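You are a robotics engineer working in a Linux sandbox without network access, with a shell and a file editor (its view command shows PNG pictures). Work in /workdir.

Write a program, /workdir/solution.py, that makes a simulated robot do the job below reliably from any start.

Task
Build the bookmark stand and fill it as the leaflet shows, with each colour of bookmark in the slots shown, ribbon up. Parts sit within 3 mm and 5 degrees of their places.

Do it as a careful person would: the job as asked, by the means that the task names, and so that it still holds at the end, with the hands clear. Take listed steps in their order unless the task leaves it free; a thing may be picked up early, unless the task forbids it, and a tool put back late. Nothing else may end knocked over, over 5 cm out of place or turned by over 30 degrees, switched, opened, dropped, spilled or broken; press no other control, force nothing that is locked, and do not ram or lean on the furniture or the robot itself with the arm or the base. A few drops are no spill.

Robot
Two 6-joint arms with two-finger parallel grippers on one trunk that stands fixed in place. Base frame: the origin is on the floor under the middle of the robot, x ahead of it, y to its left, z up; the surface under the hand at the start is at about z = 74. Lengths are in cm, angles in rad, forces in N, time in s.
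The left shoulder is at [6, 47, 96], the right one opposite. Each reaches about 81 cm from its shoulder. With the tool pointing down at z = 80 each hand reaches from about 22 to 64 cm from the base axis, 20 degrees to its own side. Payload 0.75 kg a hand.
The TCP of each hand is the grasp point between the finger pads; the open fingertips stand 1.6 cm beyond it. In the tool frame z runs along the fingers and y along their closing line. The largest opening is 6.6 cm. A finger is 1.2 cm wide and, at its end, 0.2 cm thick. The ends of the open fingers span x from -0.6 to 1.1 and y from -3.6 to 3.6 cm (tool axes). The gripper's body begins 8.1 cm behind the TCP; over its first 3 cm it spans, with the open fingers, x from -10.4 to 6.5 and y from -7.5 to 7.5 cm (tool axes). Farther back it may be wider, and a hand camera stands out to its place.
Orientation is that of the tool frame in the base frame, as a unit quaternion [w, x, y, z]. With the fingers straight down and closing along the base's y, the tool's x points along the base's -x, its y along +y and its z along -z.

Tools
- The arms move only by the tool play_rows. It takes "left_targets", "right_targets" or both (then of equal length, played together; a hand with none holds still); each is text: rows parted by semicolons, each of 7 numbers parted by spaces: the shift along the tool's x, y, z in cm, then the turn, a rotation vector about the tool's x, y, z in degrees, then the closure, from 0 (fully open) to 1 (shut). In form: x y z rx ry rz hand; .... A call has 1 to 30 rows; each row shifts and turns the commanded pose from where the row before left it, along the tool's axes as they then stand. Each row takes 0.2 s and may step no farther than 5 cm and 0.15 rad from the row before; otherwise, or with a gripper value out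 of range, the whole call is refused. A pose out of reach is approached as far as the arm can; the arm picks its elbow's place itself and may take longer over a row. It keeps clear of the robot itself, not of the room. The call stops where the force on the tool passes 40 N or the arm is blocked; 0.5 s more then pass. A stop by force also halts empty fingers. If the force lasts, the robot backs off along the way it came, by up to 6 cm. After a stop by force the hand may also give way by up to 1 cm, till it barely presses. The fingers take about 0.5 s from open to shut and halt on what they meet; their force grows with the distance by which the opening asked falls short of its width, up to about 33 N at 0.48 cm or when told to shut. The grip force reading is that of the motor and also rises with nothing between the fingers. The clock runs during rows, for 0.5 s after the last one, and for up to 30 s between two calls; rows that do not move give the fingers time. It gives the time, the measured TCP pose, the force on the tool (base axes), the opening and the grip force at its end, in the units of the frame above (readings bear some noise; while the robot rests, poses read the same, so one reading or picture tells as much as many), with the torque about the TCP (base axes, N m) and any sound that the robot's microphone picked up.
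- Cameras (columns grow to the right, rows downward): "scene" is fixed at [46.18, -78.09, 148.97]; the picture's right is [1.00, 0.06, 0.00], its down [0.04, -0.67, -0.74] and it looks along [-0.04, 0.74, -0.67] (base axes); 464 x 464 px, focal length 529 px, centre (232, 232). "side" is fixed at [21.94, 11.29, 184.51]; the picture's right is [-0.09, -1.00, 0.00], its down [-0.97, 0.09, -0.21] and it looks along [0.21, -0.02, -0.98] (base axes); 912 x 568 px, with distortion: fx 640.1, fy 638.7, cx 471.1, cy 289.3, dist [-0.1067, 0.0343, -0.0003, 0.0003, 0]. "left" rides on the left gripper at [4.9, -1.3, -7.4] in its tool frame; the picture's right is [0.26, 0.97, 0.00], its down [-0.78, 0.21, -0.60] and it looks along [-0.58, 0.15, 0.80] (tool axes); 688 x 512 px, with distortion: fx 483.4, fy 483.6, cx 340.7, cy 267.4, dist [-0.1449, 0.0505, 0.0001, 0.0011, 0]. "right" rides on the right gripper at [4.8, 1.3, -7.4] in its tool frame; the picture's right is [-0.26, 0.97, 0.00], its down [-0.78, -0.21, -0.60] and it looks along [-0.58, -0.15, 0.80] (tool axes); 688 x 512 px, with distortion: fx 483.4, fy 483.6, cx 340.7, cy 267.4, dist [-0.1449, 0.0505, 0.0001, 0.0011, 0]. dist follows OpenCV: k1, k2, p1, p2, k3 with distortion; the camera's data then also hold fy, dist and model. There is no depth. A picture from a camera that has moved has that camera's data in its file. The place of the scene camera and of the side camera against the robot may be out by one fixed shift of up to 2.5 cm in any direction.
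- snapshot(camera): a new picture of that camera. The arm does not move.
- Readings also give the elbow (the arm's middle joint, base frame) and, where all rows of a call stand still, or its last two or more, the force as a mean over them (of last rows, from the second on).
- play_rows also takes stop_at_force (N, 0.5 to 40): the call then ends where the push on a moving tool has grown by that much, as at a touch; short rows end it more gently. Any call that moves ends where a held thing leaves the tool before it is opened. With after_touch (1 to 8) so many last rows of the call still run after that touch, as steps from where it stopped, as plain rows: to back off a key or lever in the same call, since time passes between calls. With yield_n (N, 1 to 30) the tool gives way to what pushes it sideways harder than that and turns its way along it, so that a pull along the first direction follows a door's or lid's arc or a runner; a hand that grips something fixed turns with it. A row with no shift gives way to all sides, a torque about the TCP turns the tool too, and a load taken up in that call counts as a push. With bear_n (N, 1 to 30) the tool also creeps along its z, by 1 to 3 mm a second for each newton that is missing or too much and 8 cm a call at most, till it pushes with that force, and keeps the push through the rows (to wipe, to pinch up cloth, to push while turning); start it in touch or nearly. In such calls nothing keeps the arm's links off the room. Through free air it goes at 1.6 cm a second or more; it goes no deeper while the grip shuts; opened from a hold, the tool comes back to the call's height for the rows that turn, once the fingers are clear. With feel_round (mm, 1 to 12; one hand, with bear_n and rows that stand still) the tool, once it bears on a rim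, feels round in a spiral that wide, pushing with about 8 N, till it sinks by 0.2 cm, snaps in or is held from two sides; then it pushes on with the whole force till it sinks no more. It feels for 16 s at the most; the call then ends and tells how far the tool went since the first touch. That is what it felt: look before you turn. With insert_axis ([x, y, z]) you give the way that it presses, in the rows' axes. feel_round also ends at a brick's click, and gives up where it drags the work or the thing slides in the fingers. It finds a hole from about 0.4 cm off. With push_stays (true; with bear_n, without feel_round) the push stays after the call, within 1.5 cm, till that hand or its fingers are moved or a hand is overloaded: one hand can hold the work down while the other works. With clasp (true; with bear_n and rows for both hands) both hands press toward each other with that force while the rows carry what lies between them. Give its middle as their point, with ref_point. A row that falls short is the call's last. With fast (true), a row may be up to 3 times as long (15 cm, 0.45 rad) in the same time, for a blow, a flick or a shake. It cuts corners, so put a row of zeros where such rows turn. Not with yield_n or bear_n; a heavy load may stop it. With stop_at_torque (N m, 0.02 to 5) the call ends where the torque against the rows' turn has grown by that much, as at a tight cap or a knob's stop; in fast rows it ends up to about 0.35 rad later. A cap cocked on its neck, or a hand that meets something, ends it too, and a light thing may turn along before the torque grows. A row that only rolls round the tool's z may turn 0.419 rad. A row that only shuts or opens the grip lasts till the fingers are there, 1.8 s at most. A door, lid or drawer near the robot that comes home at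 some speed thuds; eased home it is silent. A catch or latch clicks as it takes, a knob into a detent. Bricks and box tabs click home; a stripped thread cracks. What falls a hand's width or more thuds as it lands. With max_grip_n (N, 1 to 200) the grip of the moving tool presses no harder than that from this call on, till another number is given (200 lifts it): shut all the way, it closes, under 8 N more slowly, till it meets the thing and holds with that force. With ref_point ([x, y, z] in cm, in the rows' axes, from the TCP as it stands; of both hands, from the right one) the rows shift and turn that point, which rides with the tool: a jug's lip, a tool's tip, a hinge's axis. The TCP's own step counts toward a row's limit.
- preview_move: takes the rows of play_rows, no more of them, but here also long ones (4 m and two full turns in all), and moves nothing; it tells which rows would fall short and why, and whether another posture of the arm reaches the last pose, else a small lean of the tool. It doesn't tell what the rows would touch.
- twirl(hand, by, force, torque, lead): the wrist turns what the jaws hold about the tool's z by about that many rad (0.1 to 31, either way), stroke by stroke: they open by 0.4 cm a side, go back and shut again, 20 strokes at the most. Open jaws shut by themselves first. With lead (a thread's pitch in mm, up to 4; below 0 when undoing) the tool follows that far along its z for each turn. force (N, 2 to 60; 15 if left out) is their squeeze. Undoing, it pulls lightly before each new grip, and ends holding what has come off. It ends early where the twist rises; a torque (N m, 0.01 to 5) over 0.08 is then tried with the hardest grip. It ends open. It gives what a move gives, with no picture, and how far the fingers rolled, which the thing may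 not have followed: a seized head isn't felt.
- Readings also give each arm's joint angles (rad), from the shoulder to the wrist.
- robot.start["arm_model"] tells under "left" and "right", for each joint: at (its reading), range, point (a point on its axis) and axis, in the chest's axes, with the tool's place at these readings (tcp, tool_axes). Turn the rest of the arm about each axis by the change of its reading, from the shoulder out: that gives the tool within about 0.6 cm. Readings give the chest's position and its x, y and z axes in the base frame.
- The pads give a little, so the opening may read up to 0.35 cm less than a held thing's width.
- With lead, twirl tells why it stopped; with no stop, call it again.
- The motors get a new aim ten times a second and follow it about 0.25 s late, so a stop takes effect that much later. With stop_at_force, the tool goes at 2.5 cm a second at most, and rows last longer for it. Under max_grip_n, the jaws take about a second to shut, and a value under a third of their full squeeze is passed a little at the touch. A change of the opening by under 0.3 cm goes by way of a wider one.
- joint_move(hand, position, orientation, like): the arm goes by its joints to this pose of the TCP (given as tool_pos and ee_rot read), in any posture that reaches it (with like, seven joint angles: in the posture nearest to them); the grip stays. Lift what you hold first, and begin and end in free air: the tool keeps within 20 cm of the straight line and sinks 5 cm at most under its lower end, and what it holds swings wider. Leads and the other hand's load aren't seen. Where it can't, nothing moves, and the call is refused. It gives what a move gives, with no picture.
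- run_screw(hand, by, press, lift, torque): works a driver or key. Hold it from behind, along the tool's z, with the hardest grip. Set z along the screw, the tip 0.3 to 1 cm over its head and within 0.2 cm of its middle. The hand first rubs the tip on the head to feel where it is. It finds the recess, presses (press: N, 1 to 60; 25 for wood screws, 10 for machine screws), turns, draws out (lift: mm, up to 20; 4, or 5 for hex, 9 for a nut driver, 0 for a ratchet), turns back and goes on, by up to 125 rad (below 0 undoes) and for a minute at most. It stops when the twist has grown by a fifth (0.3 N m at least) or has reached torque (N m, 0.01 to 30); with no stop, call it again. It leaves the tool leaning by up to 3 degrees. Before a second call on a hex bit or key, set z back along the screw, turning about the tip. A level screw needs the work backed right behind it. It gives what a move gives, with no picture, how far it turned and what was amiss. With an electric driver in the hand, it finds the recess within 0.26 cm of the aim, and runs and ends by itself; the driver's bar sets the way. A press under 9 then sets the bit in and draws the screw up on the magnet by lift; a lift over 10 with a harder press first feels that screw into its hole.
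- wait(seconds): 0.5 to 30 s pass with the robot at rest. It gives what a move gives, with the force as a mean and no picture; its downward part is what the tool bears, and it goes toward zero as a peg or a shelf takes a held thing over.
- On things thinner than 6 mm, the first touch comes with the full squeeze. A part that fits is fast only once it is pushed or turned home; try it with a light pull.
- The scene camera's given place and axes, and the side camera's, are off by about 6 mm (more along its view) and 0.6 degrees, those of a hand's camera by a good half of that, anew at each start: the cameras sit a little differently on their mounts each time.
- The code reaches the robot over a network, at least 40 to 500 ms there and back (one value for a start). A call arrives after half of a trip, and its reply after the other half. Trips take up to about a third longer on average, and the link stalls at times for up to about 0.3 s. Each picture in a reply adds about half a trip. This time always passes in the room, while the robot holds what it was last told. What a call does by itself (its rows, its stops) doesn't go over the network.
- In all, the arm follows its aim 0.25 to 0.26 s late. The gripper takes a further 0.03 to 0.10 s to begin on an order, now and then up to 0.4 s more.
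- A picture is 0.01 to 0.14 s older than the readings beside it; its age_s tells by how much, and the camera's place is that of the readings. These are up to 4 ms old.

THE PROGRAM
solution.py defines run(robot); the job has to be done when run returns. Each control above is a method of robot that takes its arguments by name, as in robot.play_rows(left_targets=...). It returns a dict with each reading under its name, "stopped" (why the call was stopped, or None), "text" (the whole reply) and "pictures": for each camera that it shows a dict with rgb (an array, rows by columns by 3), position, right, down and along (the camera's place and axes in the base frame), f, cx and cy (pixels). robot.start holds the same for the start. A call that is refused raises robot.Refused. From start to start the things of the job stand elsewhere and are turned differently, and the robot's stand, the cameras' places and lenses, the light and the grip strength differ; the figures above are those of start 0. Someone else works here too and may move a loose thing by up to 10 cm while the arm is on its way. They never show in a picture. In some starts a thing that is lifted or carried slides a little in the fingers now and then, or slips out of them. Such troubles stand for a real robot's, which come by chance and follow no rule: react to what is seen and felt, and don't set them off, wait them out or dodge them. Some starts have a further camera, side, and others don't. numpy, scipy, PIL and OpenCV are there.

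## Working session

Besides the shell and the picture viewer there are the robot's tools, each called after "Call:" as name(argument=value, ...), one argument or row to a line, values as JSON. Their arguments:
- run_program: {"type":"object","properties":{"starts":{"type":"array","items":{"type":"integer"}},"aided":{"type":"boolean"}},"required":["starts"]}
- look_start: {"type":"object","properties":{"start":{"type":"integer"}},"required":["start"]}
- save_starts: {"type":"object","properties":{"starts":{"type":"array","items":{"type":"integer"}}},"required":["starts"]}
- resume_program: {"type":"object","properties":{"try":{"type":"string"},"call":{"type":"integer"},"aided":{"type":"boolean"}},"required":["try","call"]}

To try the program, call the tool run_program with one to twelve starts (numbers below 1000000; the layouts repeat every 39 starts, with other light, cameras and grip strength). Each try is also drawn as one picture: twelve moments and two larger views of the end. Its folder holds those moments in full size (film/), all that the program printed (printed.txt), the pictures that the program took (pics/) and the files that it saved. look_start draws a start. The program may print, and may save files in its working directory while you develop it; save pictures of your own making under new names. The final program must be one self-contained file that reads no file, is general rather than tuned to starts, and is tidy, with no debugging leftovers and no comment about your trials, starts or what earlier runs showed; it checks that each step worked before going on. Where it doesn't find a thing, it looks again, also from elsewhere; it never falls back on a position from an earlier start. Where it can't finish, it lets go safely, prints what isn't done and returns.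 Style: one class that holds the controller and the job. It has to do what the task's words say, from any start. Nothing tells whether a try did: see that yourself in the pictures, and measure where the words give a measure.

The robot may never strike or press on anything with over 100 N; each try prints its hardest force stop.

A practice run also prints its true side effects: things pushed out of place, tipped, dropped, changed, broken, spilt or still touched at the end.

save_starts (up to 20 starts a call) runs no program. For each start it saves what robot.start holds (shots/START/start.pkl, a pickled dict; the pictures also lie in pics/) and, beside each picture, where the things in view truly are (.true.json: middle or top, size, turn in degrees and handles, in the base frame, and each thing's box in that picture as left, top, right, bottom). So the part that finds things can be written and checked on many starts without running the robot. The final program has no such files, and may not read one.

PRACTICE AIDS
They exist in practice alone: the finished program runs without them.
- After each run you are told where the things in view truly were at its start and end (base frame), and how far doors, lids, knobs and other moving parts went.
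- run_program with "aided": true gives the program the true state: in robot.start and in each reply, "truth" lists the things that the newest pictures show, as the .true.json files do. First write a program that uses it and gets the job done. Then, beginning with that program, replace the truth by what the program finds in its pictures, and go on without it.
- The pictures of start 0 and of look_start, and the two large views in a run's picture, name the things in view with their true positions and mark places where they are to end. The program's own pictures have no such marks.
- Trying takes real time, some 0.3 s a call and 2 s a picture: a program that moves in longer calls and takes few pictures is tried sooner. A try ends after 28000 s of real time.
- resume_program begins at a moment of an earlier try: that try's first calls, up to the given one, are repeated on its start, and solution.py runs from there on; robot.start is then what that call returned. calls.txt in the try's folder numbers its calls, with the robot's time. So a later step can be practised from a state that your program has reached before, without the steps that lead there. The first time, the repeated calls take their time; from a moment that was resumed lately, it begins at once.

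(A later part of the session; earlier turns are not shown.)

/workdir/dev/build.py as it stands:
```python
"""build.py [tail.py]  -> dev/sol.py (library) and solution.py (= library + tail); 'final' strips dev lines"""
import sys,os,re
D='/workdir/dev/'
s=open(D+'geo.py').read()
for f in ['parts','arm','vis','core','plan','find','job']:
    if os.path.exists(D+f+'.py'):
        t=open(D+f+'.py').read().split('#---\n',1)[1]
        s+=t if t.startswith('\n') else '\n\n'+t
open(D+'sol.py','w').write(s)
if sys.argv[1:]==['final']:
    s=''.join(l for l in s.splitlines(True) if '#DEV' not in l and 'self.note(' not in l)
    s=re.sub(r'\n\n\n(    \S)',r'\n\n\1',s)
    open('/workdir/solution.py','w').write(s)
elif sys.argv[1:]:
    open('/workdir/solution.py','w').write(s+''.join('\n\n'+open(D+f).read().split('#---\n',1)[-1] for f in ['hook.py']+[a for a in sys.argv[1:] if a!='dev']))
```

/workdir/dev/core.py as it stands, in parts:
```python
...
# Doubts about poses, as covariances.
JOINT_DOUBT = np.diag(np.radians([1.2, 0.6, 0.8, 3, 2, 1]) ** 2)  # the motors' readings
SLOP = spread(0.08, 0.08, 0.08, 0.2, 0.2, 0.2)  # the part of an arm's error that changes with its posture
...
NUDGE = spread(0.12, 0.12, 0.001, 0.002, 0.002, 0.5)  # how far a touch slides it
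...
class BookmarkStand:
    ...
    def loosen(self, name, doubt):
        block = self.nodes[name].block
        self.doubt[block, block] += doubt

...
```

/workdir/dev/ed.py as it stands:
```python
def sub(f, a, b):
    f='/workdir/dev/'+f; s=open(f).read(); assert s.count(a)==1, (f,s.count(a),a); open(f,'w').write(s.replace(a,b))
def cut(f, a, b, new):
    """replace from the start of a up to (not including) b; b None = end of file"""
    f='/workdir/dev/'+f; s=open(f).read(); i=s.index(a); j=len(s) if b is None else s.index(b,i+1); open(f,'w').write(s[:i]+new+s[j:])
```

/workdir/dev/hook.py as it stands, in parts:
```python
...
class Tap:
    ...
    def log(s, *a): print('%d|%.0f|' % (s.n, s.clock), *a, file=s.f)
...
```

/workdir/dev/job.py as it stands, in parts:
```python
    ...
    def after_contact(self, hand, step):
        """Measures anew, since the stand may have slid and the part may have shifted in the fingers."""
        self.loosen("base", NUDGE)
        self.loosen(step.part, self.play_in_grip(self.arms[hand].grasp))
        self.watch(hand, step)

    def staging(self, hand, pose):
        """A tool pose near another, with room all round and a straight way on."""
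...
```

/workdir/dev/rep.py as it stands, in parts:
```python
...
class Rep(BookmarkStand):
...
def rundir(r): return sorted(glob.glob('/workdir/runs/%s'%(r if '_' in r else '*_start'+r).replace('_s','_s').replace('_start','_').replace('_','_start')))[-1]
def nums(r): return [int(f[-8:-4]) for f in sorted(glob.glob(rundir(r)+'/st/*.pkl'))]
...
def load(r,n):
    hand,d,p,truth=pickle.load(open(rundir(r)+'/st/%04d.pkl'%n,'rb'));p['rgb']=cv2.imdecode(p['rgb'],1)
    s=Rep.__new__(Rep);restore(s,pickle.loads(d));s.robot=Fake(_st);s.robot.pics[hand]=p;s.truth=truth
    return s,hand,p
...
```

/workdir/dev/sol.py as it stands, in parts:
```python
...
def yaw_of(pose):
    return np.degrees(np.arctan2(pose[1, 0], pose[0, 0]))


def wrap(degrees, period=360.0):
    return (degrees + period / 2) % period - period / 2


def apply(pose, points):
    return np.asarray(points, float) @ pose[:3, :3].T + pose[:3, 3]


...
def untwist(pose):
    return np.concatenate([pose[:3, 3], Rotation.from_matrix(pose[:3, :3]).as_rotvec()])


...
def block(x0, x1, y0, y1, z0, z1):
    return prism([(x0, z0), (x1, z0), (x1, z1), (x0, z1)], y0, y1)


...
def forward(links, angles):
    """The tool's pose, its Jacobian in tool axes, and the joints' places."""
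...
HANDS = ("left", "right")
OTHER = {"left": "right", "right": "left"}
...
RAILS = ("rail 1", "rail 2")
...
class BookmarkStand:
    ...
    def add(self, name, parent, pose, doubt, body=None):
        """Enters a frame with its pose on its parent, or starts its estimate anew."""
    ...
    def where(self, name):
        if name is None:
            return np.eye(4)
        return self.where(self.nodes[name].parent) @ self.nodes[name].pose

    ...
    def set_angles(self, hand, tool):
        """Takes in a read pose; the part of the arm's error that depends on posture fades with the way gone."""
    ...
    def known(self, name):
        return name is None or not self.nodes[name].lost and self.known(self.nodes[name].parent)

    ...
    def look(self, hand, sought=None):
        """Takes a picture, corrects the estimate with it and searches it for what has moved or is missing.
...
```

```bash
cd /workdir/dev; export OMP_NUM_THREADS=1; python3 -c "
from rep import *
rows=[];seen=set()
for d in sorted(glob.glob('/workdir/runs/0[23]*'))[::-1]:
    r=d.split('/')[-1].replace('_start','_');k=r.split('_')[1]
    try:
        ns=nums(r)
        if len(ns)<60 or k in seen or ns[0]>3: continue
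        s,h,p=load(r,ns[-1]);seen.add(k)
    except Exception as e: continue
    for a in HANDS: rows.append(np.r_[np.degrees(s.arms[a].offsets),np.degrees(untwist(s.nodes[a+' flange'].pose)[3:]),int(k)])
rows=np.array(rows);print(len(rows));print(rows[:,:9].std(0));print(np.sort(np.abs(rows[:,:9]),0)[::-1][:8]);print(np.median(np.abs(rows[:,:9]),0))
"; sed -n '/^def fit_edges/,/^def search/p' vis.py
```

```text
78
[0.74 0.25 0.3  2.39 1.42 2.   0.11 0.08 0.18]
[[1.72 0.64 1.04 5.43 3.43 5.09 0.31 0.29 0.45]
 [1.65 0.57 0.75 5.38 2.98 4.79 0.26 0.25 0.42]
 [1.58 0.52 0.56 4.86 2.86 4.53 0.25 0.23 0.41]
 [1.49 0.48 0.54 4.35 2.62 4.47 0.24 0.2  0.41]
 [1.44 0.46 0.52 4.24 2.58 4.43 0.23 0.19 0.41]
 [1.39 0.46 0.49 4.16 2.51 3.48 0.23 0.17 0.31]
 [1.31 0.46 0.46 4.03 2.5  3.4  0.21 0.17 0.3 ]
 [1.25 0.45 0.45 4.01 2.47 3.27 0.21 0.16 0.3 ]]
[0.49 0.17 0.19 1.79 1.04 1.36 0.08 0.09 0.12]
def fit_edges(view, members, pose, doubt, scene, rng):
    """Fits a rigid group of shapes, expected at a pose in the camera's axes, to the picture's edges."""
    offset, fit = np.zeros(6), None
    for stage in range(5):
        placed = [(body, pose @ twist(offset) @ local) for body, local in members]
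        groups = [(body, visible_edges(view, body, where, scene + placed)) for body, where in placed]
        groups = [(body, edges) for body, edges in groups if len(edges.points)]
        if sum(edges.weight.sum() for _, edges in groups) < 6:
            return None
        points, gradient, weight, outline = (np.concatenate([getattr(edges, key) for _, edges in groups])
                                             for key in ("points", "gradient", "weight", "outline"))
        slopes = np.hstack([gradient, np.cross(points, gradient)]) @ adjoint(pose @ twist(offset))
        blur = np.percentile(np.sqrt(((slopes @ doubt) * slopes).sum(1)), 90)
        wide = stage == 0 and blur > 1.2 or stage == 1 and blur > 8
        reach = int(np.clip(3.5 * blur, 6, 14 if stage else 100)) if wide else 3
        contrast, strength, appeal, inner = (np.concatenate(part) for part in zip(
            *(edge_profiles(view, edges, body.colour, reach) for body, edges in groups)))
        if wide:
            narrowed = doubt if stage == 0 else inv(inv(doubt) + slopes.T @ slopes / (6 * len(slopes)))
            step = scatter_search(appeal, weight, slopes, narrowed, 0 * offset, rng)
            offset = untwist(twist(offset) @ twist(step))
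            continue
        peaks = (contrast[:, 1:-1] >= contrast[:, 2:]) & (contrast[:, 1:-1] > contrast[:, :-2])
        rows = np.arange(len(peaks))
        at = 1 + np.argmax(peaks * appeal[:, 1:-1] * np.exp(-np.arange(1 - reach, reach) ** 2 / 8), 1)
        found = peaks[rows, at - 1]
        low, top, high = (contrast[rows, at + k] for k in (-1, 0, 1))
        miss = np.where(found, at - reach + 0.5 * (low - high) / np.minimum(low - 2 * top + high, -1e-6), 0)
        step = np.zeros(6)
        for width in (1.5, 1.0, 0.8, 0.8):
            trust = weight * found * appeal[rows, at] / (1 + ((miss - slopes @ step) / width) ** 2) ** 2
            swelling = trust * outline / np.sqrt(trust @ outline + BLOOM ** -2)
            pull = slopes.T * trust - np.outer(slopes.T @ swelling, swelling)
            information = pull @ slopes
            step = np.linalg.solve(information + inv(doubt), pull @ miss - inv(doubt) @ offset)
        offset = untwist(twist(offset) @ twist(step))
        on_edge = found & (strength[rows, at] > 0.3) & (np.abs(miss - slopes @ step) < 1.1)
        settled = fit is not None or np.abs(slopes @ step).max() < 0.7
        across = weight[:, None] * slopes[:, :3] ** 2 / (slopes[:, :3] ** 2).sum(1)[:, None]
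        fit = Record(pose=pose @ twist(offset), information=information, amount=weight.sum(),
                     weakest=((on_edge @ across + 1.5) / (across.sum(0) + 3)).min(),
                     edges=np.average(on_edge, weights=weight), colour=np.average(inner[:, reach], weights=weight),
                     share=sum(edges.share for _, edges in groups) / len(members),
                     surprise=np.sqrt(offset @ inv(doubt) @ offset))
        if settled:
            break
    return fit


def surface_points(body, count, rng):
    """Random points on the faces of a shape's boxes, the underside left out."""
    size = body.high - body.low
    area = (size.prod(1)[:, None] / size * (2, 2, 1)).ravel()
    box, axis = np.divmod(rng.choice(len(area), count, p=area / area.sum()), 3)
    where = rng.uniform(0.04, 0.96, (count, 3))
    where[np.arange(count), axis] = np.where(axis == 2, 1, rng.integers(2, size=count))
    return body.low[box] + where * size[box]


def paint(mask, view, corners):
    """Marks the outline of a convex solid, given in the camera's axes."""
    if (corners[:, 2] > 1).all():
        cv2.fillConvexPoly(mask, cv2.convexHull(project(view, corners).astype(np.int32)), 1)


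def search_colours(view, camera, taken, members, rest, rng, count=3):
```

```bash
cd /workdir/dev; export OMP_NUM_THREADS=1; cat > rs.py <<'E'
"""replay the pictures before the first grasp with a new prior"""
from rep import *
import sol
Rep.loud=False
TN={'rack':('wood parts board',1.9),'holder':('bookmark holder',1.6),'base':('stand base',.7),'rail':('slotted rail',1.1)}
def go(r,sd):
    ns=nums(r);stop=min(int(l.split('|')[0]) for l in open(rundir(r)+'/log.txt') if '| at grasp' in l)
    s,h,p=load(r,ns[2]);refits=[]
    s.note=lambda *a: refits.append(a[1]) if a[0]=='refit' else None
    for a in HANDS: i=s.nodes[a+' joints'].block.stop-1;s.doubt[i,i]+=np.radians(sd)**2-np.radians(1)**2
    tr={}
    for n in ns[2:]:
        if n>stop: break
        o,h,p=load(r,n);s.reading=o.reading;s.robot.pics[h]=p
        s.set_angles(OTHER[h],forward(s.links[OTHER[h]],o.arms[OTHER[h]].angles)[0]);s.look(h)
        for t in o.truth: tr[t['name'],round(t['centre'][0]/3),round(t['centre'][1]/3)]=t
    errs=[]
    for n in ('rack','holder','base',*RAILS):
        key,dz=TN[n.split()[0]];c=apply(s.where(n),(0,0,dz));x=min((t for t in tr.values() if t['name']==key),key=lambda x:norm(c-x['centre']))
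        errs.append('%.1f/%.0f'%(norm(c-x['centre']),wrap(yaw_of(s.where(n))-x['yaw'],180)) if s.known(n) else 'LOST')
    return ' '.join(errs)+' spin %.1f %.1f refits %d'%(*[np.degrees(s.arms[a].offsets[5]) for a in HANDS],len(refits))
for r in sys.argv[1:]: print(r,go(r,1),'||',go(r,3.2),flush=True)
E
(python3 rs.py 030_{78,80,82,84,86,88} 029_{34,36,38} > /tmp/a.txt 2>&1 & python3 rs.py 030_{79,81,83,85,87,89} 029_{35,37} > /tmp/b.txt 2>&1; wait); cat /tmp/a.txt /tmp/b.txt | sort
```

```text
                                                           ~~~^^^^^^^^^^^^^^^^^^^^^^^^^^^^^^^^^^^^^^^^^^^^^^^^^^^^^^^^^^^^^^^^^^^^^^^^^^^^^
                                                           ~~~^^^^^^^^^^^^^^^^^^^^^^^^^^^^^^^^^^^^^^^^^^^^^^^^^^^^^^^^^^^^^^^^^^^^^^^^^^^^^
                                   ~~^^^^^
                                   ~~^^^^^
    for r in sys.argv[1:]: print(r,go(r,1),'||',go(r,3.2),flush=True)
    for r in sys.argv[1:]: print(r,go(r,1),'||',go(r,3.2),flush=True)
    key,dz=TN[n.split()[0]];c=apply(s.where(n),(0,0,dz));x=min((t for t in tr.values() if t['name']==key),key=lambda x:norm(c-x['centre']))
    key,dz=TN[n.split()[0]];c=apply(s.where(n),(0,0,dz));x=min((t for t in tr.values() if t['name']==key),key=lambda x:norm(c-x['centre']))
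  File "/workdir/dev/rs.py", line 19, in go
  File "/workdir/dev/rs.py", line 19, in go
  File "/workdir/dev/rs.py", line 22, in <module>
  File "/workdir/dev/rs.py", line 22, in <module>
Traceback (most recent call last):
Traceback (most recent call last):
ValueError: min() iterable argument is empty
ValueError: min() iterable argument is empty
```

```bash
cd /workdir/dev; export OMP_NUM_THREADS=1; sed -i "s/if t\['name'\]==key/if t['name'].endswith(key)/" rs.py
(python3 rs.py 030_{78,80,82,84,86,88} 029_{34,36,38} > /tmp/a.txt 2>&1 & python3 rs.py 030_{79,81,83,85,87,89} 029_{35,37} > /tmp/b.txt 2>&1; wait); cat /tmp/a.txt /tmp/b.txt | sort
```

```text
                                                           ~~~^^^^^^^^^^^^^^^^^^^^^^^^^^^^^^^^^^^^^^^^^^^^^^^^^^^^^^^^^^^^^^^^^^^^^^^^^^^^^^^^^^^^^^
                                                           ~~~^^^^^^^^^^^^^^^^^^^^^^^^^^^^^^^^^^^^^^^^^^^^^^^^^^^^^^^^^^^^^^^^^^^^^^^^^^^^^^^^^^^^^^
                                   ~~^^^^^
                                   ~~^^^^^
    for r in sys.argv[1:]: print(r,go(r,1),'||',go(r,3.2),flush=True)
    for r in sys.argv[1:]: print(r,go(r,1),'||',go(r,3.2),flush=True)
    key,dz=TN[n.split()[0]];c=apply(s.where(n),(0,0,dz));x=min((t for t in tr.values() if t['name'].endswith(key)),key=lambda x:norm(c-x['centre']))
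    key,dz=TN[n.split()[0]];c=apply(s.where(n),(0,0,dz));x=min((t for t in tr.values() if t['name'].endswith(key)),key=lambda x:norm(c-x['centre']))
  File "/workdir/dev/rs.py", line 19, in go
  File "/workdir/dev/rs.py", line 19, in go
  File "/workdir/dev/rs.py", line 22, in <module>
  File "/workdir/dev/rs.py", line 22, in <module>
030_78 1.1/-3 0.2/1 0.2/0 0.9/-3 0.5/-3 spin -0.0 -1.5 refits 0 || 1.1/-3 0.0/1 0.0/0 0.9/-3 0.5/-3 spin -0.1 -1.8 refits 0
030_79 0.5/-0 0.8/-1 0.6/-0 0.5/-0 0.5/0 spin -1.2 -3.9 refits 0 || 0.3/-0 0.5/-0 0.3/0 0.3/0 0.3/0 spin -1.7 -5.4 refits 0
030_81 0.3/0 0.3/0 0.2/-0 0.3/0 0.3/-0 spin -0.3 1.1 refits 0 || 0.3/-0 0.4/0 0.3/-0 0.3/-0 0.3/-0 spin -0.3 1.9 refits 0
030_83 0.2/0 0.3/-0 0.1/-0 0.2/0 0.2/-0 spin -0.5 -1.1 refits 0 || 0.2/0 0.3/0 0.1/0 0.2/0 0.2/0 spin -0.6 -2.0 refits 0
Traceback (most recent call last):
Traceback (most recent call last):
ValueError: min() iterable argument is empty
ValueError: min() iterable argument is empty
```

```bash
cd /workdir/dev; export OMP_NUM_THREADS=1; sed -i "s/key=lambda x:norm(c-x\['centre'\]))/key=lambda x:norm(c-x['centre']),default=dict(centre=c+99,yaw=0))/" rs.py
(python3 rs.py 030_{80,82,84,86,88} 029_{34,36,38} > /tmp/a.txt 2>&1 & python3 rs.py 030_{85,87,89} 029_{35,37} > /tmp/b.txt 2>&1; wait); cat /tmp/a.txt /tmp/b.txt | grep ^0 | sort
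```

```text
029_34 0.1/0 0.1/0 0.1/1 0.1/0 0.1/0 spin 0.3 -0.1 refits 0 || 0.1/0 0.1/0 0.1/1 0.1/0 0.1/0 spin 0.5 -0.2 refits 0
029_35 171.5/90 0.3/-0 0.4/-0 0.4/0 0.4/0 spin 0.7 0.4 refits 0 || 171.5/90 0.2/-0 0.3/-0 0.4/-0 0.4/0 spin 0.8 0.7 refits 0
029_36 0.3/-1 0.6/-1 0.3/-0 0.2/-1 0.2/-1 spin -0.3 0.6 refits 3 || 0.1/-0 0.5/-0 0.3/0 0.2/-1 0.1/-0 spin -1.4 0.5 refits 0
029_37 0.3/0 0.3/0 0.3/0 0.3/0 0.4/0 spin 0.1 -0.2 refits 0 || 0.3/0 0.2/0 0.2/0 0.3/0 0.4/0 spin 0.0 -0.1 refits 0
029_38 0.7/0 0.8/0 0.7/0 0.6/0 0.6/0 spin -1.7 2.2 refits 0 || 0.6/-0 0.6/0 0.6/0 0.6/0 0.6/0 spin -1.9 3.0 refits 0
030_80 171.5/90 0.3/-1 0.3/-0 0.2/-0 0.2/-1 spin 0.4 -1.1 refits 0 || 171.5/90 0.3/-0 0.3/-0 0.2/-0 0.2/-1 spin 0.5 -1.5 refits 0
030_82 LOST 0.2/1 0.3/0 2.3/-9 1.3/-8 spin 0.3 0.6 refits 4 || 0.5/-0 0.3/0 0.3/-0 0.4/-0 0.3/-0 spin -6.7 0.9 refits 0
030_84 0.5/1 0.4/1 0.4/2 0.6/1 0.5/2 spin 4.0 0.4 refits 2 || 0.4/1 0.2/1 0.2/1 0.5/1 0.6/2 spin 5.4 1.1 refits 0
030_85 171.5/-90 0.5/0 0.3/0 0.3/-0 0.3/0 spin 0.2 -2.5 refits 0 || 171.5/-90 0.6/0 0.4/0 0.3/-0 0.3/0 spin 0.3 -3.0 refits 0
030_86 1.0/1 0.4/0 0.5/1 1.0/1 1.0/0 spin 2.9 -1.4 refits 1 || 0.8/1 0.5/-0 0.5/1 0.8/0 0.8/1 spin 4.3 -1.9 refits 0
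030_87 0.7/1 0.1/-0 0.3/0 0.7/1 0.7/0 spin 0.0 -0.3 refits 0 || 0.6/0 0.4/0 0.4/0 0.7/1 0.6/0 spin 0.1 -0.5 refits 0
030_88 0.3/1 0.4/1 0.2/0 0.1/0 0.3/1 spin -1.5 1.2 refits 0 || 0.3/0 0.1/0 0.2/0 0.3/0 LOST spin -1.8 2.1 refits 0
030_89 0.5/-0 0.2/-1 0.3/-0 0.4/-0 LOST spin -0.5 -0.5 refits 0 || 0.5/-0 0.3/-0 0.4/-0 0.4/0 LOST spin -0.6 -0.8 refits 0
```

```bash
cd /workdir/dev; export OMP_NUM_THREADS=1; cat > e.py <<'E'
from ed import *
sub('core.py','[1.2, 0.6, 0.8, 3, 2, 1]','[1.2, 0.6, 0.8, 3, 2, 3.3]')
sub('job.py','''            self.loosen("base", NUDGE)
            step.asides = np.roll(step.asides, -1)
''','''            self.loosen("base", NUDGE)
            for side in HANDS:
                self.loosen(side + " joints", JOINT_DOUBT / 16)
            step.asides = np.roll(step.asides, -1)
''')
E
python3 e.py; python3 build.py dev; sed "s/s.note=lambda \*a: .*/Rep.loud=sd>2/; s/s.look(h)/print(n,h);s.look(h)/" rs.py > rs2.py; python3 rs2.py 030_89 030_88 | grep -E '^[0-9]|rail' | cut -c1-100 | grep -vE 'e0.[0-4]'; grep -E '^([0-9]|[12][0-9])\|.*cand rail' ../runs/030_start8[89]/log.txt | grep -vE 'e0.[0-4]'
```

```text
5 left
8 right
10 left
12 right
14 left
16 left
5 left
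cand rail 1 0.90 [40.48 32.76] 89 e0.97 c0.98 sh1.00 su1.3
cand rail 1 0.83 [40.48 32.95] -91 e0.97 c0.98 sh1.00 su1.3
cand rail 1 0.82 [40.54 32.81] -91 e0.97 c0.98 sh1.00 su1.3
8 right
10 left
cand rail 2 0.30 [31.7  22.77] -83 e0.93 c0.95 sh0.33 su3.6
cand rail 2 0.24 [45.1  30.61] -84 e0.61 c0.17 sh0.62 su4.2
12 right
14 left
16 left
030_89 0.5/-0 0.2/-1 0.3/-0 0.4/-0 LOST spin -0.5 -0.5 refits 0 || 0.5/-0 0.3/-0 0.4/-0 0.4/0 LOST s
5 left
8 right
10 right
12 left
14 left
19 left
21 left
5 left
cand rail 1 0.81 [33.72 18.31] 75 e0.97 c0.93 sh0.87 su0.9
cand rail 1 0.80 [33.93 19.  ] 75 e0.97 c0.93 sh0.87 su0.5
cand rail 1 0.74 [33.85 18.89] -105 e0.97 c0.93 sh0.87 su0.5
cand rail 2 0.51 [49.61 23.21] 89 e0.61 c0.64 sh0.68 su1.3
cand rail 2 0.51 [49.61 23.21] 89 e0.61 c0.64 sh0.68 su0.1
cand rail 2 0.50 [49.56 20.62] 92 e0.61 c0.64 sh0.66 su1.0
cand rail 2 0.50 [49.56 20.62] 92 e0.60 c0.64 sh0.68 su0.4
cand rail 2 0.50 [49.26 22.42] -91 e0.61 c0.64 sh0.66 su1.0
cand rail 2 0.50 [49.26 22.42] -91 e0.61 c0.64 sh0.67 su0.4
8 right
cand rail 2 0.37 [ 47.79 -30.74] 95 e0.70 c0.51 sh0.94 su1.5
cand rail 2 0.37 [ 47.79 -30.74] 95 e0.68 c0.50 sh0.94 su0.4
cand rail 2 0.35 [ 47.81 -31.77] -84 e0.68 c0.51 sh0.94 su1.3
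cand rail 2 0.35 [ 47.81 -31.77] -84 e0.67 c0.50 sh0.94 su0.4
10 right
cand rail 2 0.31 [ 47.12 -32.42] 93 e0.71 c0.35 sh1.00 su1.1
cand rail 2 0.27 [ 47.27 -32.8 ] -84 e0.73 c0.36 sh1.00 su1.5
cand rail 2 0.27 [ 47.27 -32.8 ] -84 e0.73 c0.38 sh1.00 su1.2
12 left
14 left
cand rail 1 0.48 [29.96 14.94] -102 e0.95 c0.83 sh0.46 su0.8
cand rail 1 0.31 [30.1  14.94] 78 e0.95 c0.83 sh0.46 su0.9
cand rail 1 1.00 [34.37 19.03] 76 e0.59 c0.56 sh0.66 su2.9
cand rail 2 0.36 [30.16 15.73] -102 e0.95 c0.83 sh0.46 su0.9
19 left
21 left
030_88 0.3/1 0.4/1 0.2/0 0.1/0 0.3/1 spin -1.5 1.2 refits 0 || 0.3/0 0.1/0 0.2/0 0.3/0 LOST spin -1.
../runs/030_start88/log.txt:5|5| cand rail 1 0.78 [33.66 18.38] 75 e0.97 c0.93 sh0.87 su0.9
../runs/030_start88/log.txt:5|5| cand rail 1 0.75 [33.71 18.25] -105 e0.97 c0.93 sh0.87 su1.0
../runs/030_start88/log.txt:5|5| cand rail 1 0.45 [49.13 19.29] -92 e0.93 c0.91 sh0.51 su2.5
../runs/030_start88/log.txt:5|5| cand rail 2 0.61 [49.31 20.48] -91 e0.61 c0.70 sh0.60 su1.0
../runs/030_start88/log.txt:5|5| cand rail 2 0.61 [49.31 20.48] -91 e0.93 c0.89 sh0.51 su2.6
../runs/030_start88/log.txt:5|5| cand rail 2 0.61 [49.32 20.44] -91 e0.61 c0.70 sh0.60 su0.9
../runs/030_start88/log.txt:5|5| cand rail 2 0.61 [49.32 20.44] -91 e0.93 c0.89 sh0.51 su2.7
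../runs/030_start88/log.txt:5|5| cand rail 2 0.55 [49.3  24.82] 90 e0.51 c0.56 sh0.76 su0.8
../runs/030_start88/log.txt:5|5| cand rail 2 0.55 [49.3  24.82] 90 e0.50 c0.55 sh0.76 su0.0
../runs/030_start88/log.txt:14|28| cand rail 1 0.42 [29.65 15.2 ] -103 e0.95 c0.83 sh0.46 su0.8
../runs/030_start88/log.txt:14|28| cand rail 1 0.37 [30.26 16.08] 79 e0.95 c0.83 sh0.46 su1.2
../runs/030_start88/log.txt:14|28| cand rail 1 1.00 [34.29 19.03] 76 e0.58 c0.58 sh0.64 su2.9
../runs/030_start89/log.txt:5|5| cand rail 1 0.87 [40.58 32.12] 89 e0.97 c0.98 sh1.00 su1.4
../runs/030_start89/log.txt:5|5| cand rail 1 0.84 [40.38 32.83] -90 e0.97 c0.98 sh1.00 su1.3
../runs/030_start89/log.txt:5|5| cand rail 1 0.84 [40.47 32.84] -91 e0.97 c0.98 sh1.00 su1.3
../runs/030_start89/log.txt:5|5| cand rail 2 0.37 [45.56 31.93] -88 e0.92 c0.86 sh1.00 su1.7
../runs/030_start89/log.txt:5|5| cand rail 2 0.35 [45.75 31.87] 92 e0.92 c0.86 sh1.00 su2.0
```

```bash
cd /workdir/dev; export OMP_NUM_THREADS=1; ./lg 030_80 | sed -n '/STEP blue bookmark of the front/,/STEP yellow/p' | cut -c1-110 | head -76; ./lg 030_80 | sed -n '/STEP blue bookmark of the back/,/STEP green/p' | cut -c1-110 | head -40
```

```text
297 STEP blue bookmark of the front row
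297 grasp bookmark 6 .0 [0. 0. 12.2] -10 -90.031 .0
302 at grasp [-.09 -.01 .09 -.26 -.09 -.19]
303 width .19 [-.09 .02 .14 -.25 -.05 -.07]
306 support holder .598 .334
312 in hand [-.07 -.07 .09 -.31 .21 .44]
314 refit bookmark 6 [.1 .51 .3 1.73 -.81 -.51] .8 .673
315 hover [-.07 .43 2.52 -.07 .39 2.59] [.05 .06 .05 .3 .24 .59]
316 settled [-.09 -.1 1.83 -.09 -.09 1.82] [0. 0. 0.]
317 entry 1.5 [-.39 .19 1.63 -.39 .19 1.57] [.7, 2.8, 9.4]
318 seen [.11 .18 1.38 .11 .18 1.45]
321 settled [-.17 -.17 1.89 -.17 -.19 1.87] [-.09 .06 0.]
322 entry 1.5 [-.2 -.05 1.49 -.2 -.06 1.45] [-.8, -1.5, 8.4]
324 seen [-.08 .04 1.42 -.09 .02 1.47]
329 settled [-.06 -.08 1.92 -.06 -.06 1.92] [-.1 .02 0.]
330 entry 1.5 [-.3 .26 1.53 -.3 .25 1.47] [.9, 2.0, 9.2]
331 seen [-.01 .25 1.38 -.01 .24 1.44]
334 settled [-.01 -.21 1.95 -.01 -.23 1.93] [-.22 .01 0.]
335 entry 1.5 [-.28 .05 1.59 -.28 .04 1.53] [-.5, -.8, 8.4]
336 seen [.03 .02 1.45 .03 .01 1.49]
340 in hand [1.37 .52 .31 1.63 -6.55 -.34]
343 hover [.22 -.28 1.87 .22 -.28 1.88] [.04 .06 .05 .32 .18 .6]
345 settled [-.05 .15 1.81 -.05 .15 1.81] [0. 0. 0.]
346 entry 1.5 [-.19 .33 1.5 -.19 .32 1.48] [.8, -1.0, 5.3]
347 seen [-.15 .33 1.42 -.15 .32 1.4]
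350 settled [.02 -.26 1.93 .02 -.29 1.93] [-.16 -.07 0.]
351 entry 1.5 [-.19 .04 1.49 -.19 0. 1.46] [.6, 1.6, 6.2]
353 seen [-.08 .04 1.36 -.08 .03 1.37]
356 settled [.16 -.21 2.07 .16 -.21 2.07] [-.18 -.11 0.]
357 entry 1.5 [.05 .12 1.35 .05 .12 1.33] [-.8, -1.0, 3.2]
359 seen [-.05 .16 1.4 -.05 .17 1.39]
362 settled [.13 -.36 1.94 .13 -.37 1.94] [-.26 -.14 0.]
363 entry 1.5 [0. -.11 1.33 0. -.11 1.31] [-.1, 1.8, 4.3]
365 seen [-.07 -.01 1.35 -.07 -.01 1.35]
369 in hand [2.46 .33 .21 .89 -9.68 -.51]
372 hover [.1 -.06 2.08 .1 -.08 2.07] [.23 .1 .23 .46 1.01 .53]
372 settled [.1 -.06 2.08 .1 -.08 2.07] [0. 0. 0.]
373 entry 1.5 [.08 .18 1.2 .08 .18 1.21] [.5, .0, 4.7]
375 seen [.24 .32 1.14 .24 .3 1.17]
376 down [-.62 .75 1.23 -.62 .71 1.14] [.9, -2.2, 13.4]
381 seen [-.05 .73 1.07 -.06 .7 1.3]
385 in hand [2.93 .35 .81 1.27 -13.77 -.28]
388 hover [-.16 -.14 2.2 -.16 -.12 2.19] [.05 .06 .05 .3 .23 .53]
389 settled [-.08 .05 1.91 -.08 .05 1.89] [0. 0. 0.]
390 entry 1.5 [-.35 .26 1.68 -.35 .26 1.62] [.8, 1.3, 6.2]
391 seen [-.15 .2 1.53 -.15 .19 1.52]
394 settled [.04 -.18 1.92 .04 -.21 1.91] [-.1 -.07 0.]
395 entry 1.5 [-.26 .18 1.55 -.26 .15 1.49] [.0, 1.3, 7.8]
396 seen [.03 .1 1.49 .03 .08 1.49]
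399 settled [-.08 -.13 1.98 -.08 -.15 1.96] [-.14 -.06 0.]
400 entry 1.5 [-.23 .1 1.52 -.23 .09 1.47] [-1.1, -.9, 6.4]
401 seen [-.1 .09 1.52 -.1 .09 1.51]
407 settled [.24 -.14 1.8 .24 -.11 1.81] [-.19 -.11 0.]
408 entry 1.5 [.06 -.05 1.48 .06 -.04 1.47] [.9, .6, 7.0]
410 seen [.16 .09 1.34 .16 .09 1.41]
411 TROUBLE the bookmark 6 does not go in
417 in hand [3.77 .49 .85 1.55 -17.35 -.56]
420 hover [-.19 -.04 2.37 -.19 -.05 2.35] [.03 .05 .04 .34 .19 .61]
424 settled [-.07 .06 1.78 -.07 .08 1.77] [0. 0. 0.]
425 entry 1.5 [-.31 .18 1.56 -.31 .17 1.5] [.8, 1.1, 6.5]
426 seen [-.1 .14 1.5 -.1 .15 1.51]
431 settled [.12 .02 1.74 .12 .05 1.75] [-.07 -.05 0.]
432 entry 1.5 [-.18 .01 1.41 -.18 .02 1.37] [1.7, 1.5, 7.1]
434 seen [-.01 .08 1.4 -.01 .1 1.44]
440 settled [.09 -0. 1.87 .09 .01 1.88] [-.12 -.05 0.]
441 entry 1.5 [-.18 -.01 1.55 -.18 -.01 1.51] [-.2, .3, 6.6]
443 seen [-0. .09 1.37 -0. .09 1.4]
446 settled [.09 -.05 1.84 .09 -.06 1.87] [-.16 -.05 0.]
447 entry 1.5 [-.11 .03 1.47 -.11 .03 1.43] [-.5, .5, 7.1]
449 seen [-.09 .1 1.4 -.09 .09 1.42]
453 in hand [5.22 .28 1.34 .87 -23.38 -.66]
456 hover [.15 -.09 2.02 .15 -.11 2.04] [.12 .06 .1 .26 .48 .47]
458 settled [.06 -.05 1.85 .06 -.05 1.85] [0. 0. 0.]
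459 entry 1.5 [-.32 -.14 1.43 -.32 -.12 1.39] [.7, .6, 5.9]
460 seen [.02 -.2 1.37 .02 -.17 1.43]
464 settled [.1 .04 1.75 .1 .04 1.77] [.09 .01 0.]
521 STEP blue bookmark of the back row
521 grasp bookmark 3 .004 [0. 0. 12.2] -10 -90.067 .0
526 at grasp [-.02 -.08 -.14 -.22 -.23 .3]
527 width .19 [.01 -.05 -.09 -.09 -.16 .41]
530 support holder .441 .396
538 in hand [.08 -.1 -.05 -.41 -.42 -.35]
540 refit bookmark 3 [-.1 -.14 .19 -.29 .02 -.01] .798 .556
541 hover [-.16 -.28 2.48 -.16 -.28 2.46] [.07 .06 .1 .26 .3 .54]
543 settled [.06 .07 1.81 .06 .09 1.82] [0. 0. 0.]
544 entry 1.5 [-.08 -.03 1.37 -.08 -.02 1.34] [7.7, 14.3, 4.2]
546 seen [-.42 .11 1.38 -.42 .09 1.28]
551 settled [.27 .03 1.82 .27 .04 1.82] [-.05 -.21 0.]
552 entry 1.5 [.12 -.05 1.25 .12 -.05 1.23] [6.8, 11.3, 1.6]
554 seen [.15 -0. .92 .15 -.01 .9]
555 down [-.08 .14 .02 -.08 .14 -.01] [3.8, 5.6, 8.2]
556 seen [-.26 .13 .07 -.26 .13 -.01]
560 PLACED blue bookmark of the back row [-.24 .23 -.05 -.16 .59 -.35]
566 PLACED blue bookmark of the back row [-.26 .2 .06 -.23 .43 -1.43]
566 TROUBLE the blue bookmark of the back row does not sit in its place
568 grasp bookmark 3 .028 [0. 0. 12.2] -15 -90.027 .0
572 at grasp [.06 -.05 -.04 -.03 .11 .02]
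573 width .19 [-.01 -.05 .05 -.03 -.02 -.03]
579 in hand [.23 -.15 .06 -.63 -.36 -.64]
582 hover [.12 -.11 2.05 .12 -.15 2.05] [.05 .05 .07 .25 .22 .48]
583 settled [-.08 .08 1.9 -.08 .05 1.89] [0. 0. 0.]
584 entry 1.5 [-.03 .1 1.22 -.03 .07 1.19] [7.0, 11.9, 1.3]
586 seen [.01 .01 .66 .01 -.02 .64]
587 down [-.19 .17 -.06 -.19 .14 -.1] [.4, .9, 6.4]
588 seen [-.15 .17 .03 -.15 .13 0.]
592 PLACED blue bookmark of the back row [-.14 .2 -.01 -1.65 .57 -.71]
592 STEP green bookmark of the back row
```

```bash
cd /workdir/dev; sed -n '1,/^def fit_edges/p' vis.py; sed -n '/^def bookmark_shape/,/^def rack/p;/^def leaflet_steps/,$p' parts.py
```

```text
from parts import *
#---
# ---------------------------------------------------------------- pictures

# Each material is a stretch in (log red/green, log blue/green), from pale to deep, and a width.
MAT = np.array([-0.223, -0.154], np.float32)
COLOURS = {
    "mat": ((-0.27, -0.15), (-0.19, -0.15), 0.05),
    "white": ((-0.07, -0.13), (0.05, -0.09), 0.06),
    "grey": ((-0.1, -0.13), (0.05, -0.07), 0.12),
    "pine": ((-0.01, -0.25), (0.2, -0.48), 0.075),
    "ply": ((0.08, -0.3), (0.26, -0.6), 0.075),
    "orange": ((0.29, -0.35), (0.55, -0.7), 0.07),
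    "rose": ((0.16, -0.06), (0.4, -0.03), 0.07),
    "sky": ((-0.06, 0.02), (-0.14, 0.16), 0.06),
    "green": ((-0.17, -0.19), (-0.52, -0.17), 0.07),
    "pink": ((0.17, -0.05), (0.62, 0.13), 0.08),
    "yellow": ((0.08, -0.7), (0.13, -1.5), 0.11),
    "blue": ((-0.18, 0.07), (-0.44, 0.32), 0.08),
}
BLOOM = 0.5  # pixels by which blur and exposure may swell or shrink an outline


def likeness(chroma, colour):
    """From 0 to 1, how well chroma values fit a colour, or any of several parted by spaces. Glare fits all by half."""
    best = 0.6 * chroma[..., 2] * (colour != "mat")
    for name in colour.split():
        pale, deep, width = (np.float32(value) for value in COLOURS[name])
        run, offset = deep - pale, chroma[..., :2] - pale
        offset = offset - np.clip(offset @ run / (run @ run), 0, 1)[..., None] * run
        best = np.maximum(best, np.exp(-0.5 * (offset[..., 0] ** 2 + offset[..., 1] ** 2) / width ** 2))
    return best


def camera_pose(picture):
    axes = np.array([picture["right"], picture["down"], picture["along"]]).T
    return frame(picture["position"], Rotation.from_matrix(axes).as_matrix())


def develop(picture, cast):
    """Shading, chroma and the robot's dark parts; the mat's known colour gives the colour cast."""
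    rgb = picture["rgb"].astype(np.float32)
    soft = cv2.GaussianBlur(rgb, (0, 0), 1.2)
    logs = np.log(soft + 2)
    chroma = logs[..., ::2] - logs[..., 1:2]
    lit = (soft[::4, ::4, 1] > 75) & (soft[::4, ::4, 1] < 245)
    some, greens = chroma[::4, ::4][lit], soft[::4, ::4, 1][lit]
    middle, light = (MAT, 140.0) if cast is None else (MAT + cast.tint, cast.light)
    for radius in (0.13, 0.09, 0.05) if cast is None else (0.06, 0.04):
        near = norm(some - middle, axis=1) < radius
        if near.sum() > 1500:
            middle, light = np.median(some[near], 0), np.median(greens[near])
    chroma = chroma - (middle - MAT)
    dark = (soft[..., 1] < 0.58 * light) & (norm(chroma - np.float32([-0.02, -0.1]), axis=2) < 0.15)
    dark = cv2.morphologyEx(dark.astype(np.uint8), cv2.MORPH_CLOSE, np.ones((5, 5)))
    _, labels, stats, _ = cv2.connectedComponentsWithStats(cv2.morphologyEx(dark, cv2.MORPH_OPEN, np.ones((9, 9))))
    covered = ((stats[:, 4] > 5000)[labels] & (labels > 0)).astype(np.uint8)
    glare = np.clip((soft.min(2) - 200) / 30, 0, 1)
    return Record(shade=cv2.GaussianBlur(16 * np.sqrt(rgb), (0, 0), 0.8), chroma=np.dstack([chroma, glare]),
                  covered=covered, cast=Record(tint=middle - MAT, light=light),
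                  focal=np.array([picture["f"], picture.get("fy", picture["f"])]),
                  centre=np.array([picture["cx"], picture["cy"]]), size=np.array(rgb.shape[1::-1]),
                  distortion=picture.get("dist", np.zeros(5)))


def project(view, points):
    """Pixels of points given in the camera's axes; those well out of its view go far off the picture."""
    depth = np.maximum(points[..., 2], 1e-3)
    x, y = np.clip(points[..., 0] / depth, -2, 2), np.clip(points[..., 1] / depth, -2, 2)
    k1, k2, p1, p2 = view.distortion[:4]
    r2 = x * x + y * y
    gain = 1 + k1 * r2 + k2 * r2 * r2 + 2 * p1 * y + 2 * p2 * x
    return np.stack([x * gain + p2 * r2, y * gain + p1 * r2], -1) * view.focal + view.centre


def in_picture(view, pixels, border=3):
    return ((pixels > border) & (pixels < view.size - 1 - border)).all(-1)


def pick(image, pixels):
    index = np.clip(np.rint(pixels).astype(int), 0, np.array(image.shape[1::-1]) - 1)
    return image[index[..., 1], index[..., 0]]


def hidden(points, scene):
    """Which points lie behind a solid of the scene, a list of shapes and poses in the camera's axes."""
    behind = np.zeros(len(points), bool)
    for body, pose in scene:
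        if not len(body.low):
            continue
        eye, rays = inv(pose)[:3, 3], points @ pose[:3, :3] + 1e-9
        index = np.arange(len(points))
        for low, high in ((body.low.min(0)[None], body.high.max(0)[None]), (body.low + 0.02, body.high - 0.02)):
            a, b = (low - eye) / rays[index, None], (high - eye) / rays[index, None]
            enter, leave = np.minimum(a, b).max(2), np.maximum(a, b).min(2)
            index = index[((enter < leave) & (enter < 1) & (leave > 0)).any(1)]
        behind[index] = True
    return behind


def visible_edges(view, body, pose, scene):
    """The edge samples of a shape that the camera sees, with the normal in the picture pointing off its face."""
    sight = inv(pose)[:3, 3] - body.points
    sight /= norm(sight, axis=1)[:, None]
    first, second = (sight * body.first).sum(1), (sight * body.second).sum(1)
    outline = np.minimum(first, second) < 0.02
    bulge = np.where(outline[:, None], np.abs(second)[:, None] * body.first + np.abs(first)[:, None] * body.second,
                     body.first + body.second)
    bulge /= norm(bulge, axis=1)[:, None] + 1e-9
    points = apply(pose, body.points + body.rounding * (bulge - body.first - body.second))
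    pixels = project(view, points)
    turned_up = ((np.where(body.convex, np.maximum(first, second), np.minimum(first, second)) > 0.02)
                 & (np.abs((sight * body.along).sum(1)) < 0.995))
    index = np.flatnonzero(turned_up & in_picture(view, pixels) & (pick(view.covered, pixels) == 0))
    share = len(index) / max(turned_up.sum(), 1)
    index = index[~hidden(points[index], scene)]
    points, pixels = points[index], pixels[index]
    slope = np.stack([project(view, points + 1e-3 * axis) - pixels for axis in np.eye(3)], 2) * 1e3
    along = np.einsum("nij,nj->ni", slope, body.along[index] @ pose[:3, :3].T)
    length = norm(along, axis=1)
    normal = along[:, ::-1] * (-1, 1) / length[:, None]
    gradient = np.einsum("nij,ni->nj", slope, normal)
    off_face = np.where((first > second)[index, None], body.second[index], body.first[index]) @ pose[:3, :3].T
    sign = np.where((gradient * off_face).sum(1) < 0, -1, 1)[:, None]
    return Record(points=points, pixels=pixels, normal=normal * sign, gradient=gradient * sign,
                  outline=outline[index], share=share,
                  weight=body.weight[index] * np.minimum(1, length / 15))


def edge_profiles(view, edges, colour, reach):
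    """Across each edge sample: the contrast, how much it looks like an edge, and how the colours fit."""
    steps = np.arange(-reach - 3, reach + 4)[None, :, None]
    line = edges.pixels[:, None] + steps * edges.normal[:, None]
    along = (edges.normal[:, ::-1] * (-1, 1))[:, None]

    def read(image, shift=0):
        return cv2.remap(image, (line + shift * along).astype(np.float32), None, cv2.INTER_LINEAR,
                         borderMode=cv2.BORDER_REPLICATE)

    before, after = read(view.shade, -1.5), read(view.shade, 1.5)
    mean = (before + read(view.shade) + after) / 3
    contrast = norm(mean[:, 4:-2] - mean[:, 2:-4], axis=2) / 2
    clean = np.maximum(contrast - 0.4 * norm(before - after, axis=2)[:, 3:-3], 0)
    strength = 0.7 * clean ** 2 / (clean ** 2 + 4) + 0.3 * clean / (clean + 12)
    strength[(pick(view.covered, line) > 0)[:, 3:-3] | ~in_picture(view, line)[:, 3:-3]] = 0.15
    like = likeness(read(view.chroma), colour)
    inner, outer = np.maximum(like[:, :-6], like[:, 1:-5]), like[:, 6:]
    return contrast, strength, strength * (0.3 + 0.7 * inner) * (1 - 0.4 * outer * edges.outline[:, None]), inner


def scatter_search(appeal, weight, slopes, doubt, offset, rng):
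    """The twist within the doubt that puts most edge samples on edges, by ever narrower random draws."""
    reach = appeal.shape[1] // 2
    some = rng.permutation(len(appeal))[:350]
    appeal, slopes = appeal[some].astype(np.float32), slopes[some]
    weight = weight[some] * min(weight.sum(), 80) / weight[some].sum()
    rows, firmness = np.arange(len(some)) * appeal.shape[1], inv(doubt)
    best, cloud = -offset[None], 1.5 * doubt
    for blur in reach / 9 * 0.7 ** np.arange(7):
        draws = best[rng.integers(len(best), size=1000)] + rng.normal(size=(1000, 6)) @ np.linalg.cholesky(cloud).T
        draws[:len(best)] = best
        columns = np.clip(draws @ slopes.T + reach + 0.5, 0, 2 * reach).astype(np.int32)
        score = cv2.GaussianBlur(appeal, (0, 1), max(blur, 0.6)).ravel()[rows + columns] @ weight
        score -= 0.25 * (((draws + offset) @ firmness) * (draws + offset)).sum(1)
        best = draws[np.argsort(-score)[:30]]
        cloud = 0.6 * np.cov(best.T) + 0.04 * cloud
    return best[0]


def fit_edges(view, members, pose, doubt, scene, rng):
def leaflet_steps():
    """What goes where on the base, in the leaflet's order. The sign's side is -y.

    The gates are the heights above its place at which an edge of the part has to find a slot or a notch.
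    The back rail goes in slanted, so that a finger fits between it and the back board, and drops flat when let go.
    The asides are the angles off the front from which the free hand may watch; the front row hides the back row.
    """
    rails = {"back": flat(0, 3.4, BASE_TOP + 4.0), "front": flat(0, -2.2, BASE_TOP + 0.8)}
    steps = [("right side", "side", flat(SIDE_X, 0, BASE_TOP, 90), [1.0]),
             ("left side", "side", flat(-SIDE_X, 0, BASE_TOP, 90), [1.0]),
             ("back board", "back board", flat(0, 5.4, BASE_TOP + 3.2), [2.4, 1.0]),
             ("back rail", "rail", rails["back"], [1.6, 0.8]),
             ("front rail", "rail", rails["front"], [1.6, 0.8]),
             ("sign", "sign", flat(0, -5.4, BASE_TOP + 0.2), [2.2, 1.0])]
    for row, colours in (("front", "green pink yellow blue"), ("back", "yellow blue green pink")):
        steps += [(f"{colour} bookmark of the {row} row", colour, rails[row] @ frame((x, 0, SLOT_FLOOR)), [1.5])
                  for x, colour in zip(SLOTS, colours.split())]
    hinge = apply(rails["back"], (0, -1.2, 0.8))
    slants = {"back rail": frame(hinge, turn("x", 12)) @ frame(-hinge)}
    return [Record(label=label, kind=kind, pose=pose, gates=gates, slant=slants.get(label, np.eye(4)),
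                   asides=(135, 115, 20) if "back row" in label else (45, 20, 70), part=None, done=False)
            for label, kind, pose, gates in steps]


def leading_points(name):
    """The two points of a part that have to find their way in."""
    x, z = {"side": (3.5, -1), "bookmark": (2.25, 0)}.get(name.split()[0], (SIDE_X, 0))
    return np.array([(-x, 0, z), (x, 0, z)])


def base_shape():
    edges = block(-12.8, 12.8, -6.5, 6.5, 0, BASE_TOP)
    solids = [(-10.86, 10.86, -6.5, 6.5, 0, BASE_TOP), (-12.8, 12.8, -6.5, -3.54, 0, BASE_TOP),
              (-12.8, 12.8, 3.54, 6.5, 0, BASE_TOP), (11.66, 12.8, -6.5, 6.5, 0, BASE_TOP),
              (-12.8, -11.66, -6.5, 6.5, 0, BASE_TOP)]
    for x in (-SIDE_X, SIDE_X):
        edges += rim(x - 0.34, x + 0.34, -3.54, 3.54, BASE_TOP - 0.13)
    return shape(edges, solids, "pine")


def side_shape():
    def notch(middle, half, floor, top):
        return [(middle + half + 0.12, top), (middle + half, top - 0.12), (middle + half, floor),
                (middle - half, floor), (middle - half, top - 0.12), (middle - half - 0.12, top)]

    outline = [(-6.4, 0), (-3.5, 0), (-3.5, -1), (3.5, -1), (3.5, 0), (6.4, 0), (6.4, 5.3), (6.1, 5.6),
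               *notch(5.4, 0.25, 4.2, 5.6), *notch(3.4, 1.25, 4.8, 5.6), (1.3, 5.6), (0.2, 2.4),
               *notch(-2.2, 1.25, 1.6, 2.4), *notch(-5.4, 0.25, 1.2, 2.4), (-6.1, 2.4), (-6.4, 2.1)]
    columns = [(-6.4, 6.4, 0, 1.2), (-3.5, 3.5, -1, 1.6), (-6.4, -5.65, 0, 2.25), (-5.15, -3.45, 0, 2.33),
               (-0.95, 6.4, 0, 2.33), (0.82, 6.4, 0, 4.2), (1.05, 5.15, 0, 4.8), (1.3, 2.15, 0, 5.53),
               (4.65, 5.15, 0, 5.53), (5.65, 6.4, 0, 5.35)]
    return shape(prism(outline, -0.3, 0.3), [(a, b, -0.3, 0.3, c, d) for a, b, c, d in columns], "ply", 0.2)


def notched(half, height, depth):
    """Edges and boxes of a cross piece with a notch for each side."""
    outline = [(-12.6, 0)]
    for x in (-SIDE_X, SIDE_X):
        outline += [(x - 0.47, 0), (x - 0.35, 0.12), (x - 0.35, depth),
                    (x + 0.35, depth), (x + 0.35, 0.12), (x + 0.47, 0)]
    outline += [(12.6, 0), (12.6, height), (-12.6, height)]
    spans = [(-12.6, 12.6, depth), (-10.8, 10.8, 0), (11.6, 12.6, 0), (-12.6, -11.6, 0)]
    return prism(outline, -half, half), [(a, b, -half, half, z, height) for a, b, z in spans]


def rail_shape():
    edges, _ = notched(1.2, 2.2, 0.8)
    solids = notched(1.2, 2.0, 0.8)[1] + [(-12.6, 12.6, 0.33, 1.2, 0.8, 2.2), (-12.6, 12.6, -1.2, -0.33, 0.8, 2.2)]
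    for x in SLOTS:
        edges += rim(x - 2.3, x + 2.3, -0.2, 0.2, 2.07)
    return shape(edges, solids, "orange")


def bookmark_shape(colour):
def bookmark_shape(colour):
    edges = block(-2.25, 2.25, -0.15, 0.15, 0, 14) + block(-0.53, 0.53, -0.08, 0.08, 13.8, 15.35)
    edges = block(-2.25, 2.25, -0.15, 0.15, 0, 14) + block(-0.53, 0.53, -0.08, 0.08, 13.8, 15.35)
    solids = [(-2.21, 2.21, -0.12, 0.12, 0.03, 13.97), (-0.47, 0.47, -0.03, 0.03, 14, 15.3)]
    solids = [(-2.21, 2.21, -0.12, 0.12, 0.03, 13.97), (-0.47, 0.47, -0.03, 0.03, 14, 15.3)]
    return shape(edges, solids, colour, rounding=0.08)
    return shape(edges, solids, colour, rounding=0.08)




def blocks_shape(solids):
def blocks_shape(solids):
    return shape([edge for solid in solids for edge in block(*solid)], solids, "white", 0.4)
    return shape([edge for solid in solids for edge in block(*solid)], solids, "white", 0.4)




def rack_shape():
def rack_shape():
    clips = [(x - 1, x + 1, y + d - 0.3, y + d + 0.3, 0.8, 2.0)
             for x in (-7, 7) for y in (0.8, 5.0) for d in (-0.58, 0.58)]
    return blocks_shape([(-14, 14, -11, 11, 0, 0.8), (-12.7, 12.7, 8.3, 10.5, 0.8, 3.8)] + clips)


def holder_shape():
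    return blocks_shape([(-13, 13, -7.5, 7.5, 0, 1.0)]
                        + [(-11.8, 11.8, y - 0.8, y + 0.8, 1.0, 3.2) for y in (-4.5, 4.5)])


def finger_corners(opening, side):
    """The last 3 cm of a finger in the tool frame: four corners at its end, four farther up."""
    corners = np.array([(-0.21, 0, 1.6), (0.81, 0, 1.6), (0.81, 0.16, 1.6), (-0.21, 0.16, 1.6),
                        (-1.15, 0.25, -1.4), (1.45, 0.25, -1.4), (1.45, 1.38, -1.4), (-1.15, 1.38, -1.4)])
    return (corners + (0, opening / 2, 0)) * (1, side, 1)


def fingers_shape():
    """The outline of the open fingers as the hand's own camera sees it."""
    edges = []
    for side in (-1, 1):
        corners = finger_corners(WIDEST, side)
        inward, x, z = np.array([0.0, -side, 0]), np.array([1.0, 0, 0]), np.array([0.0, 0, 1])
        edges += [(corners[0], corners[1], inward, z, True), (corners[0], corners[4], inward, -x, True),
                  (corners[2], corners[6], x, -inward, True)]
    return shape(edges, [], "grey", 0.05)
```

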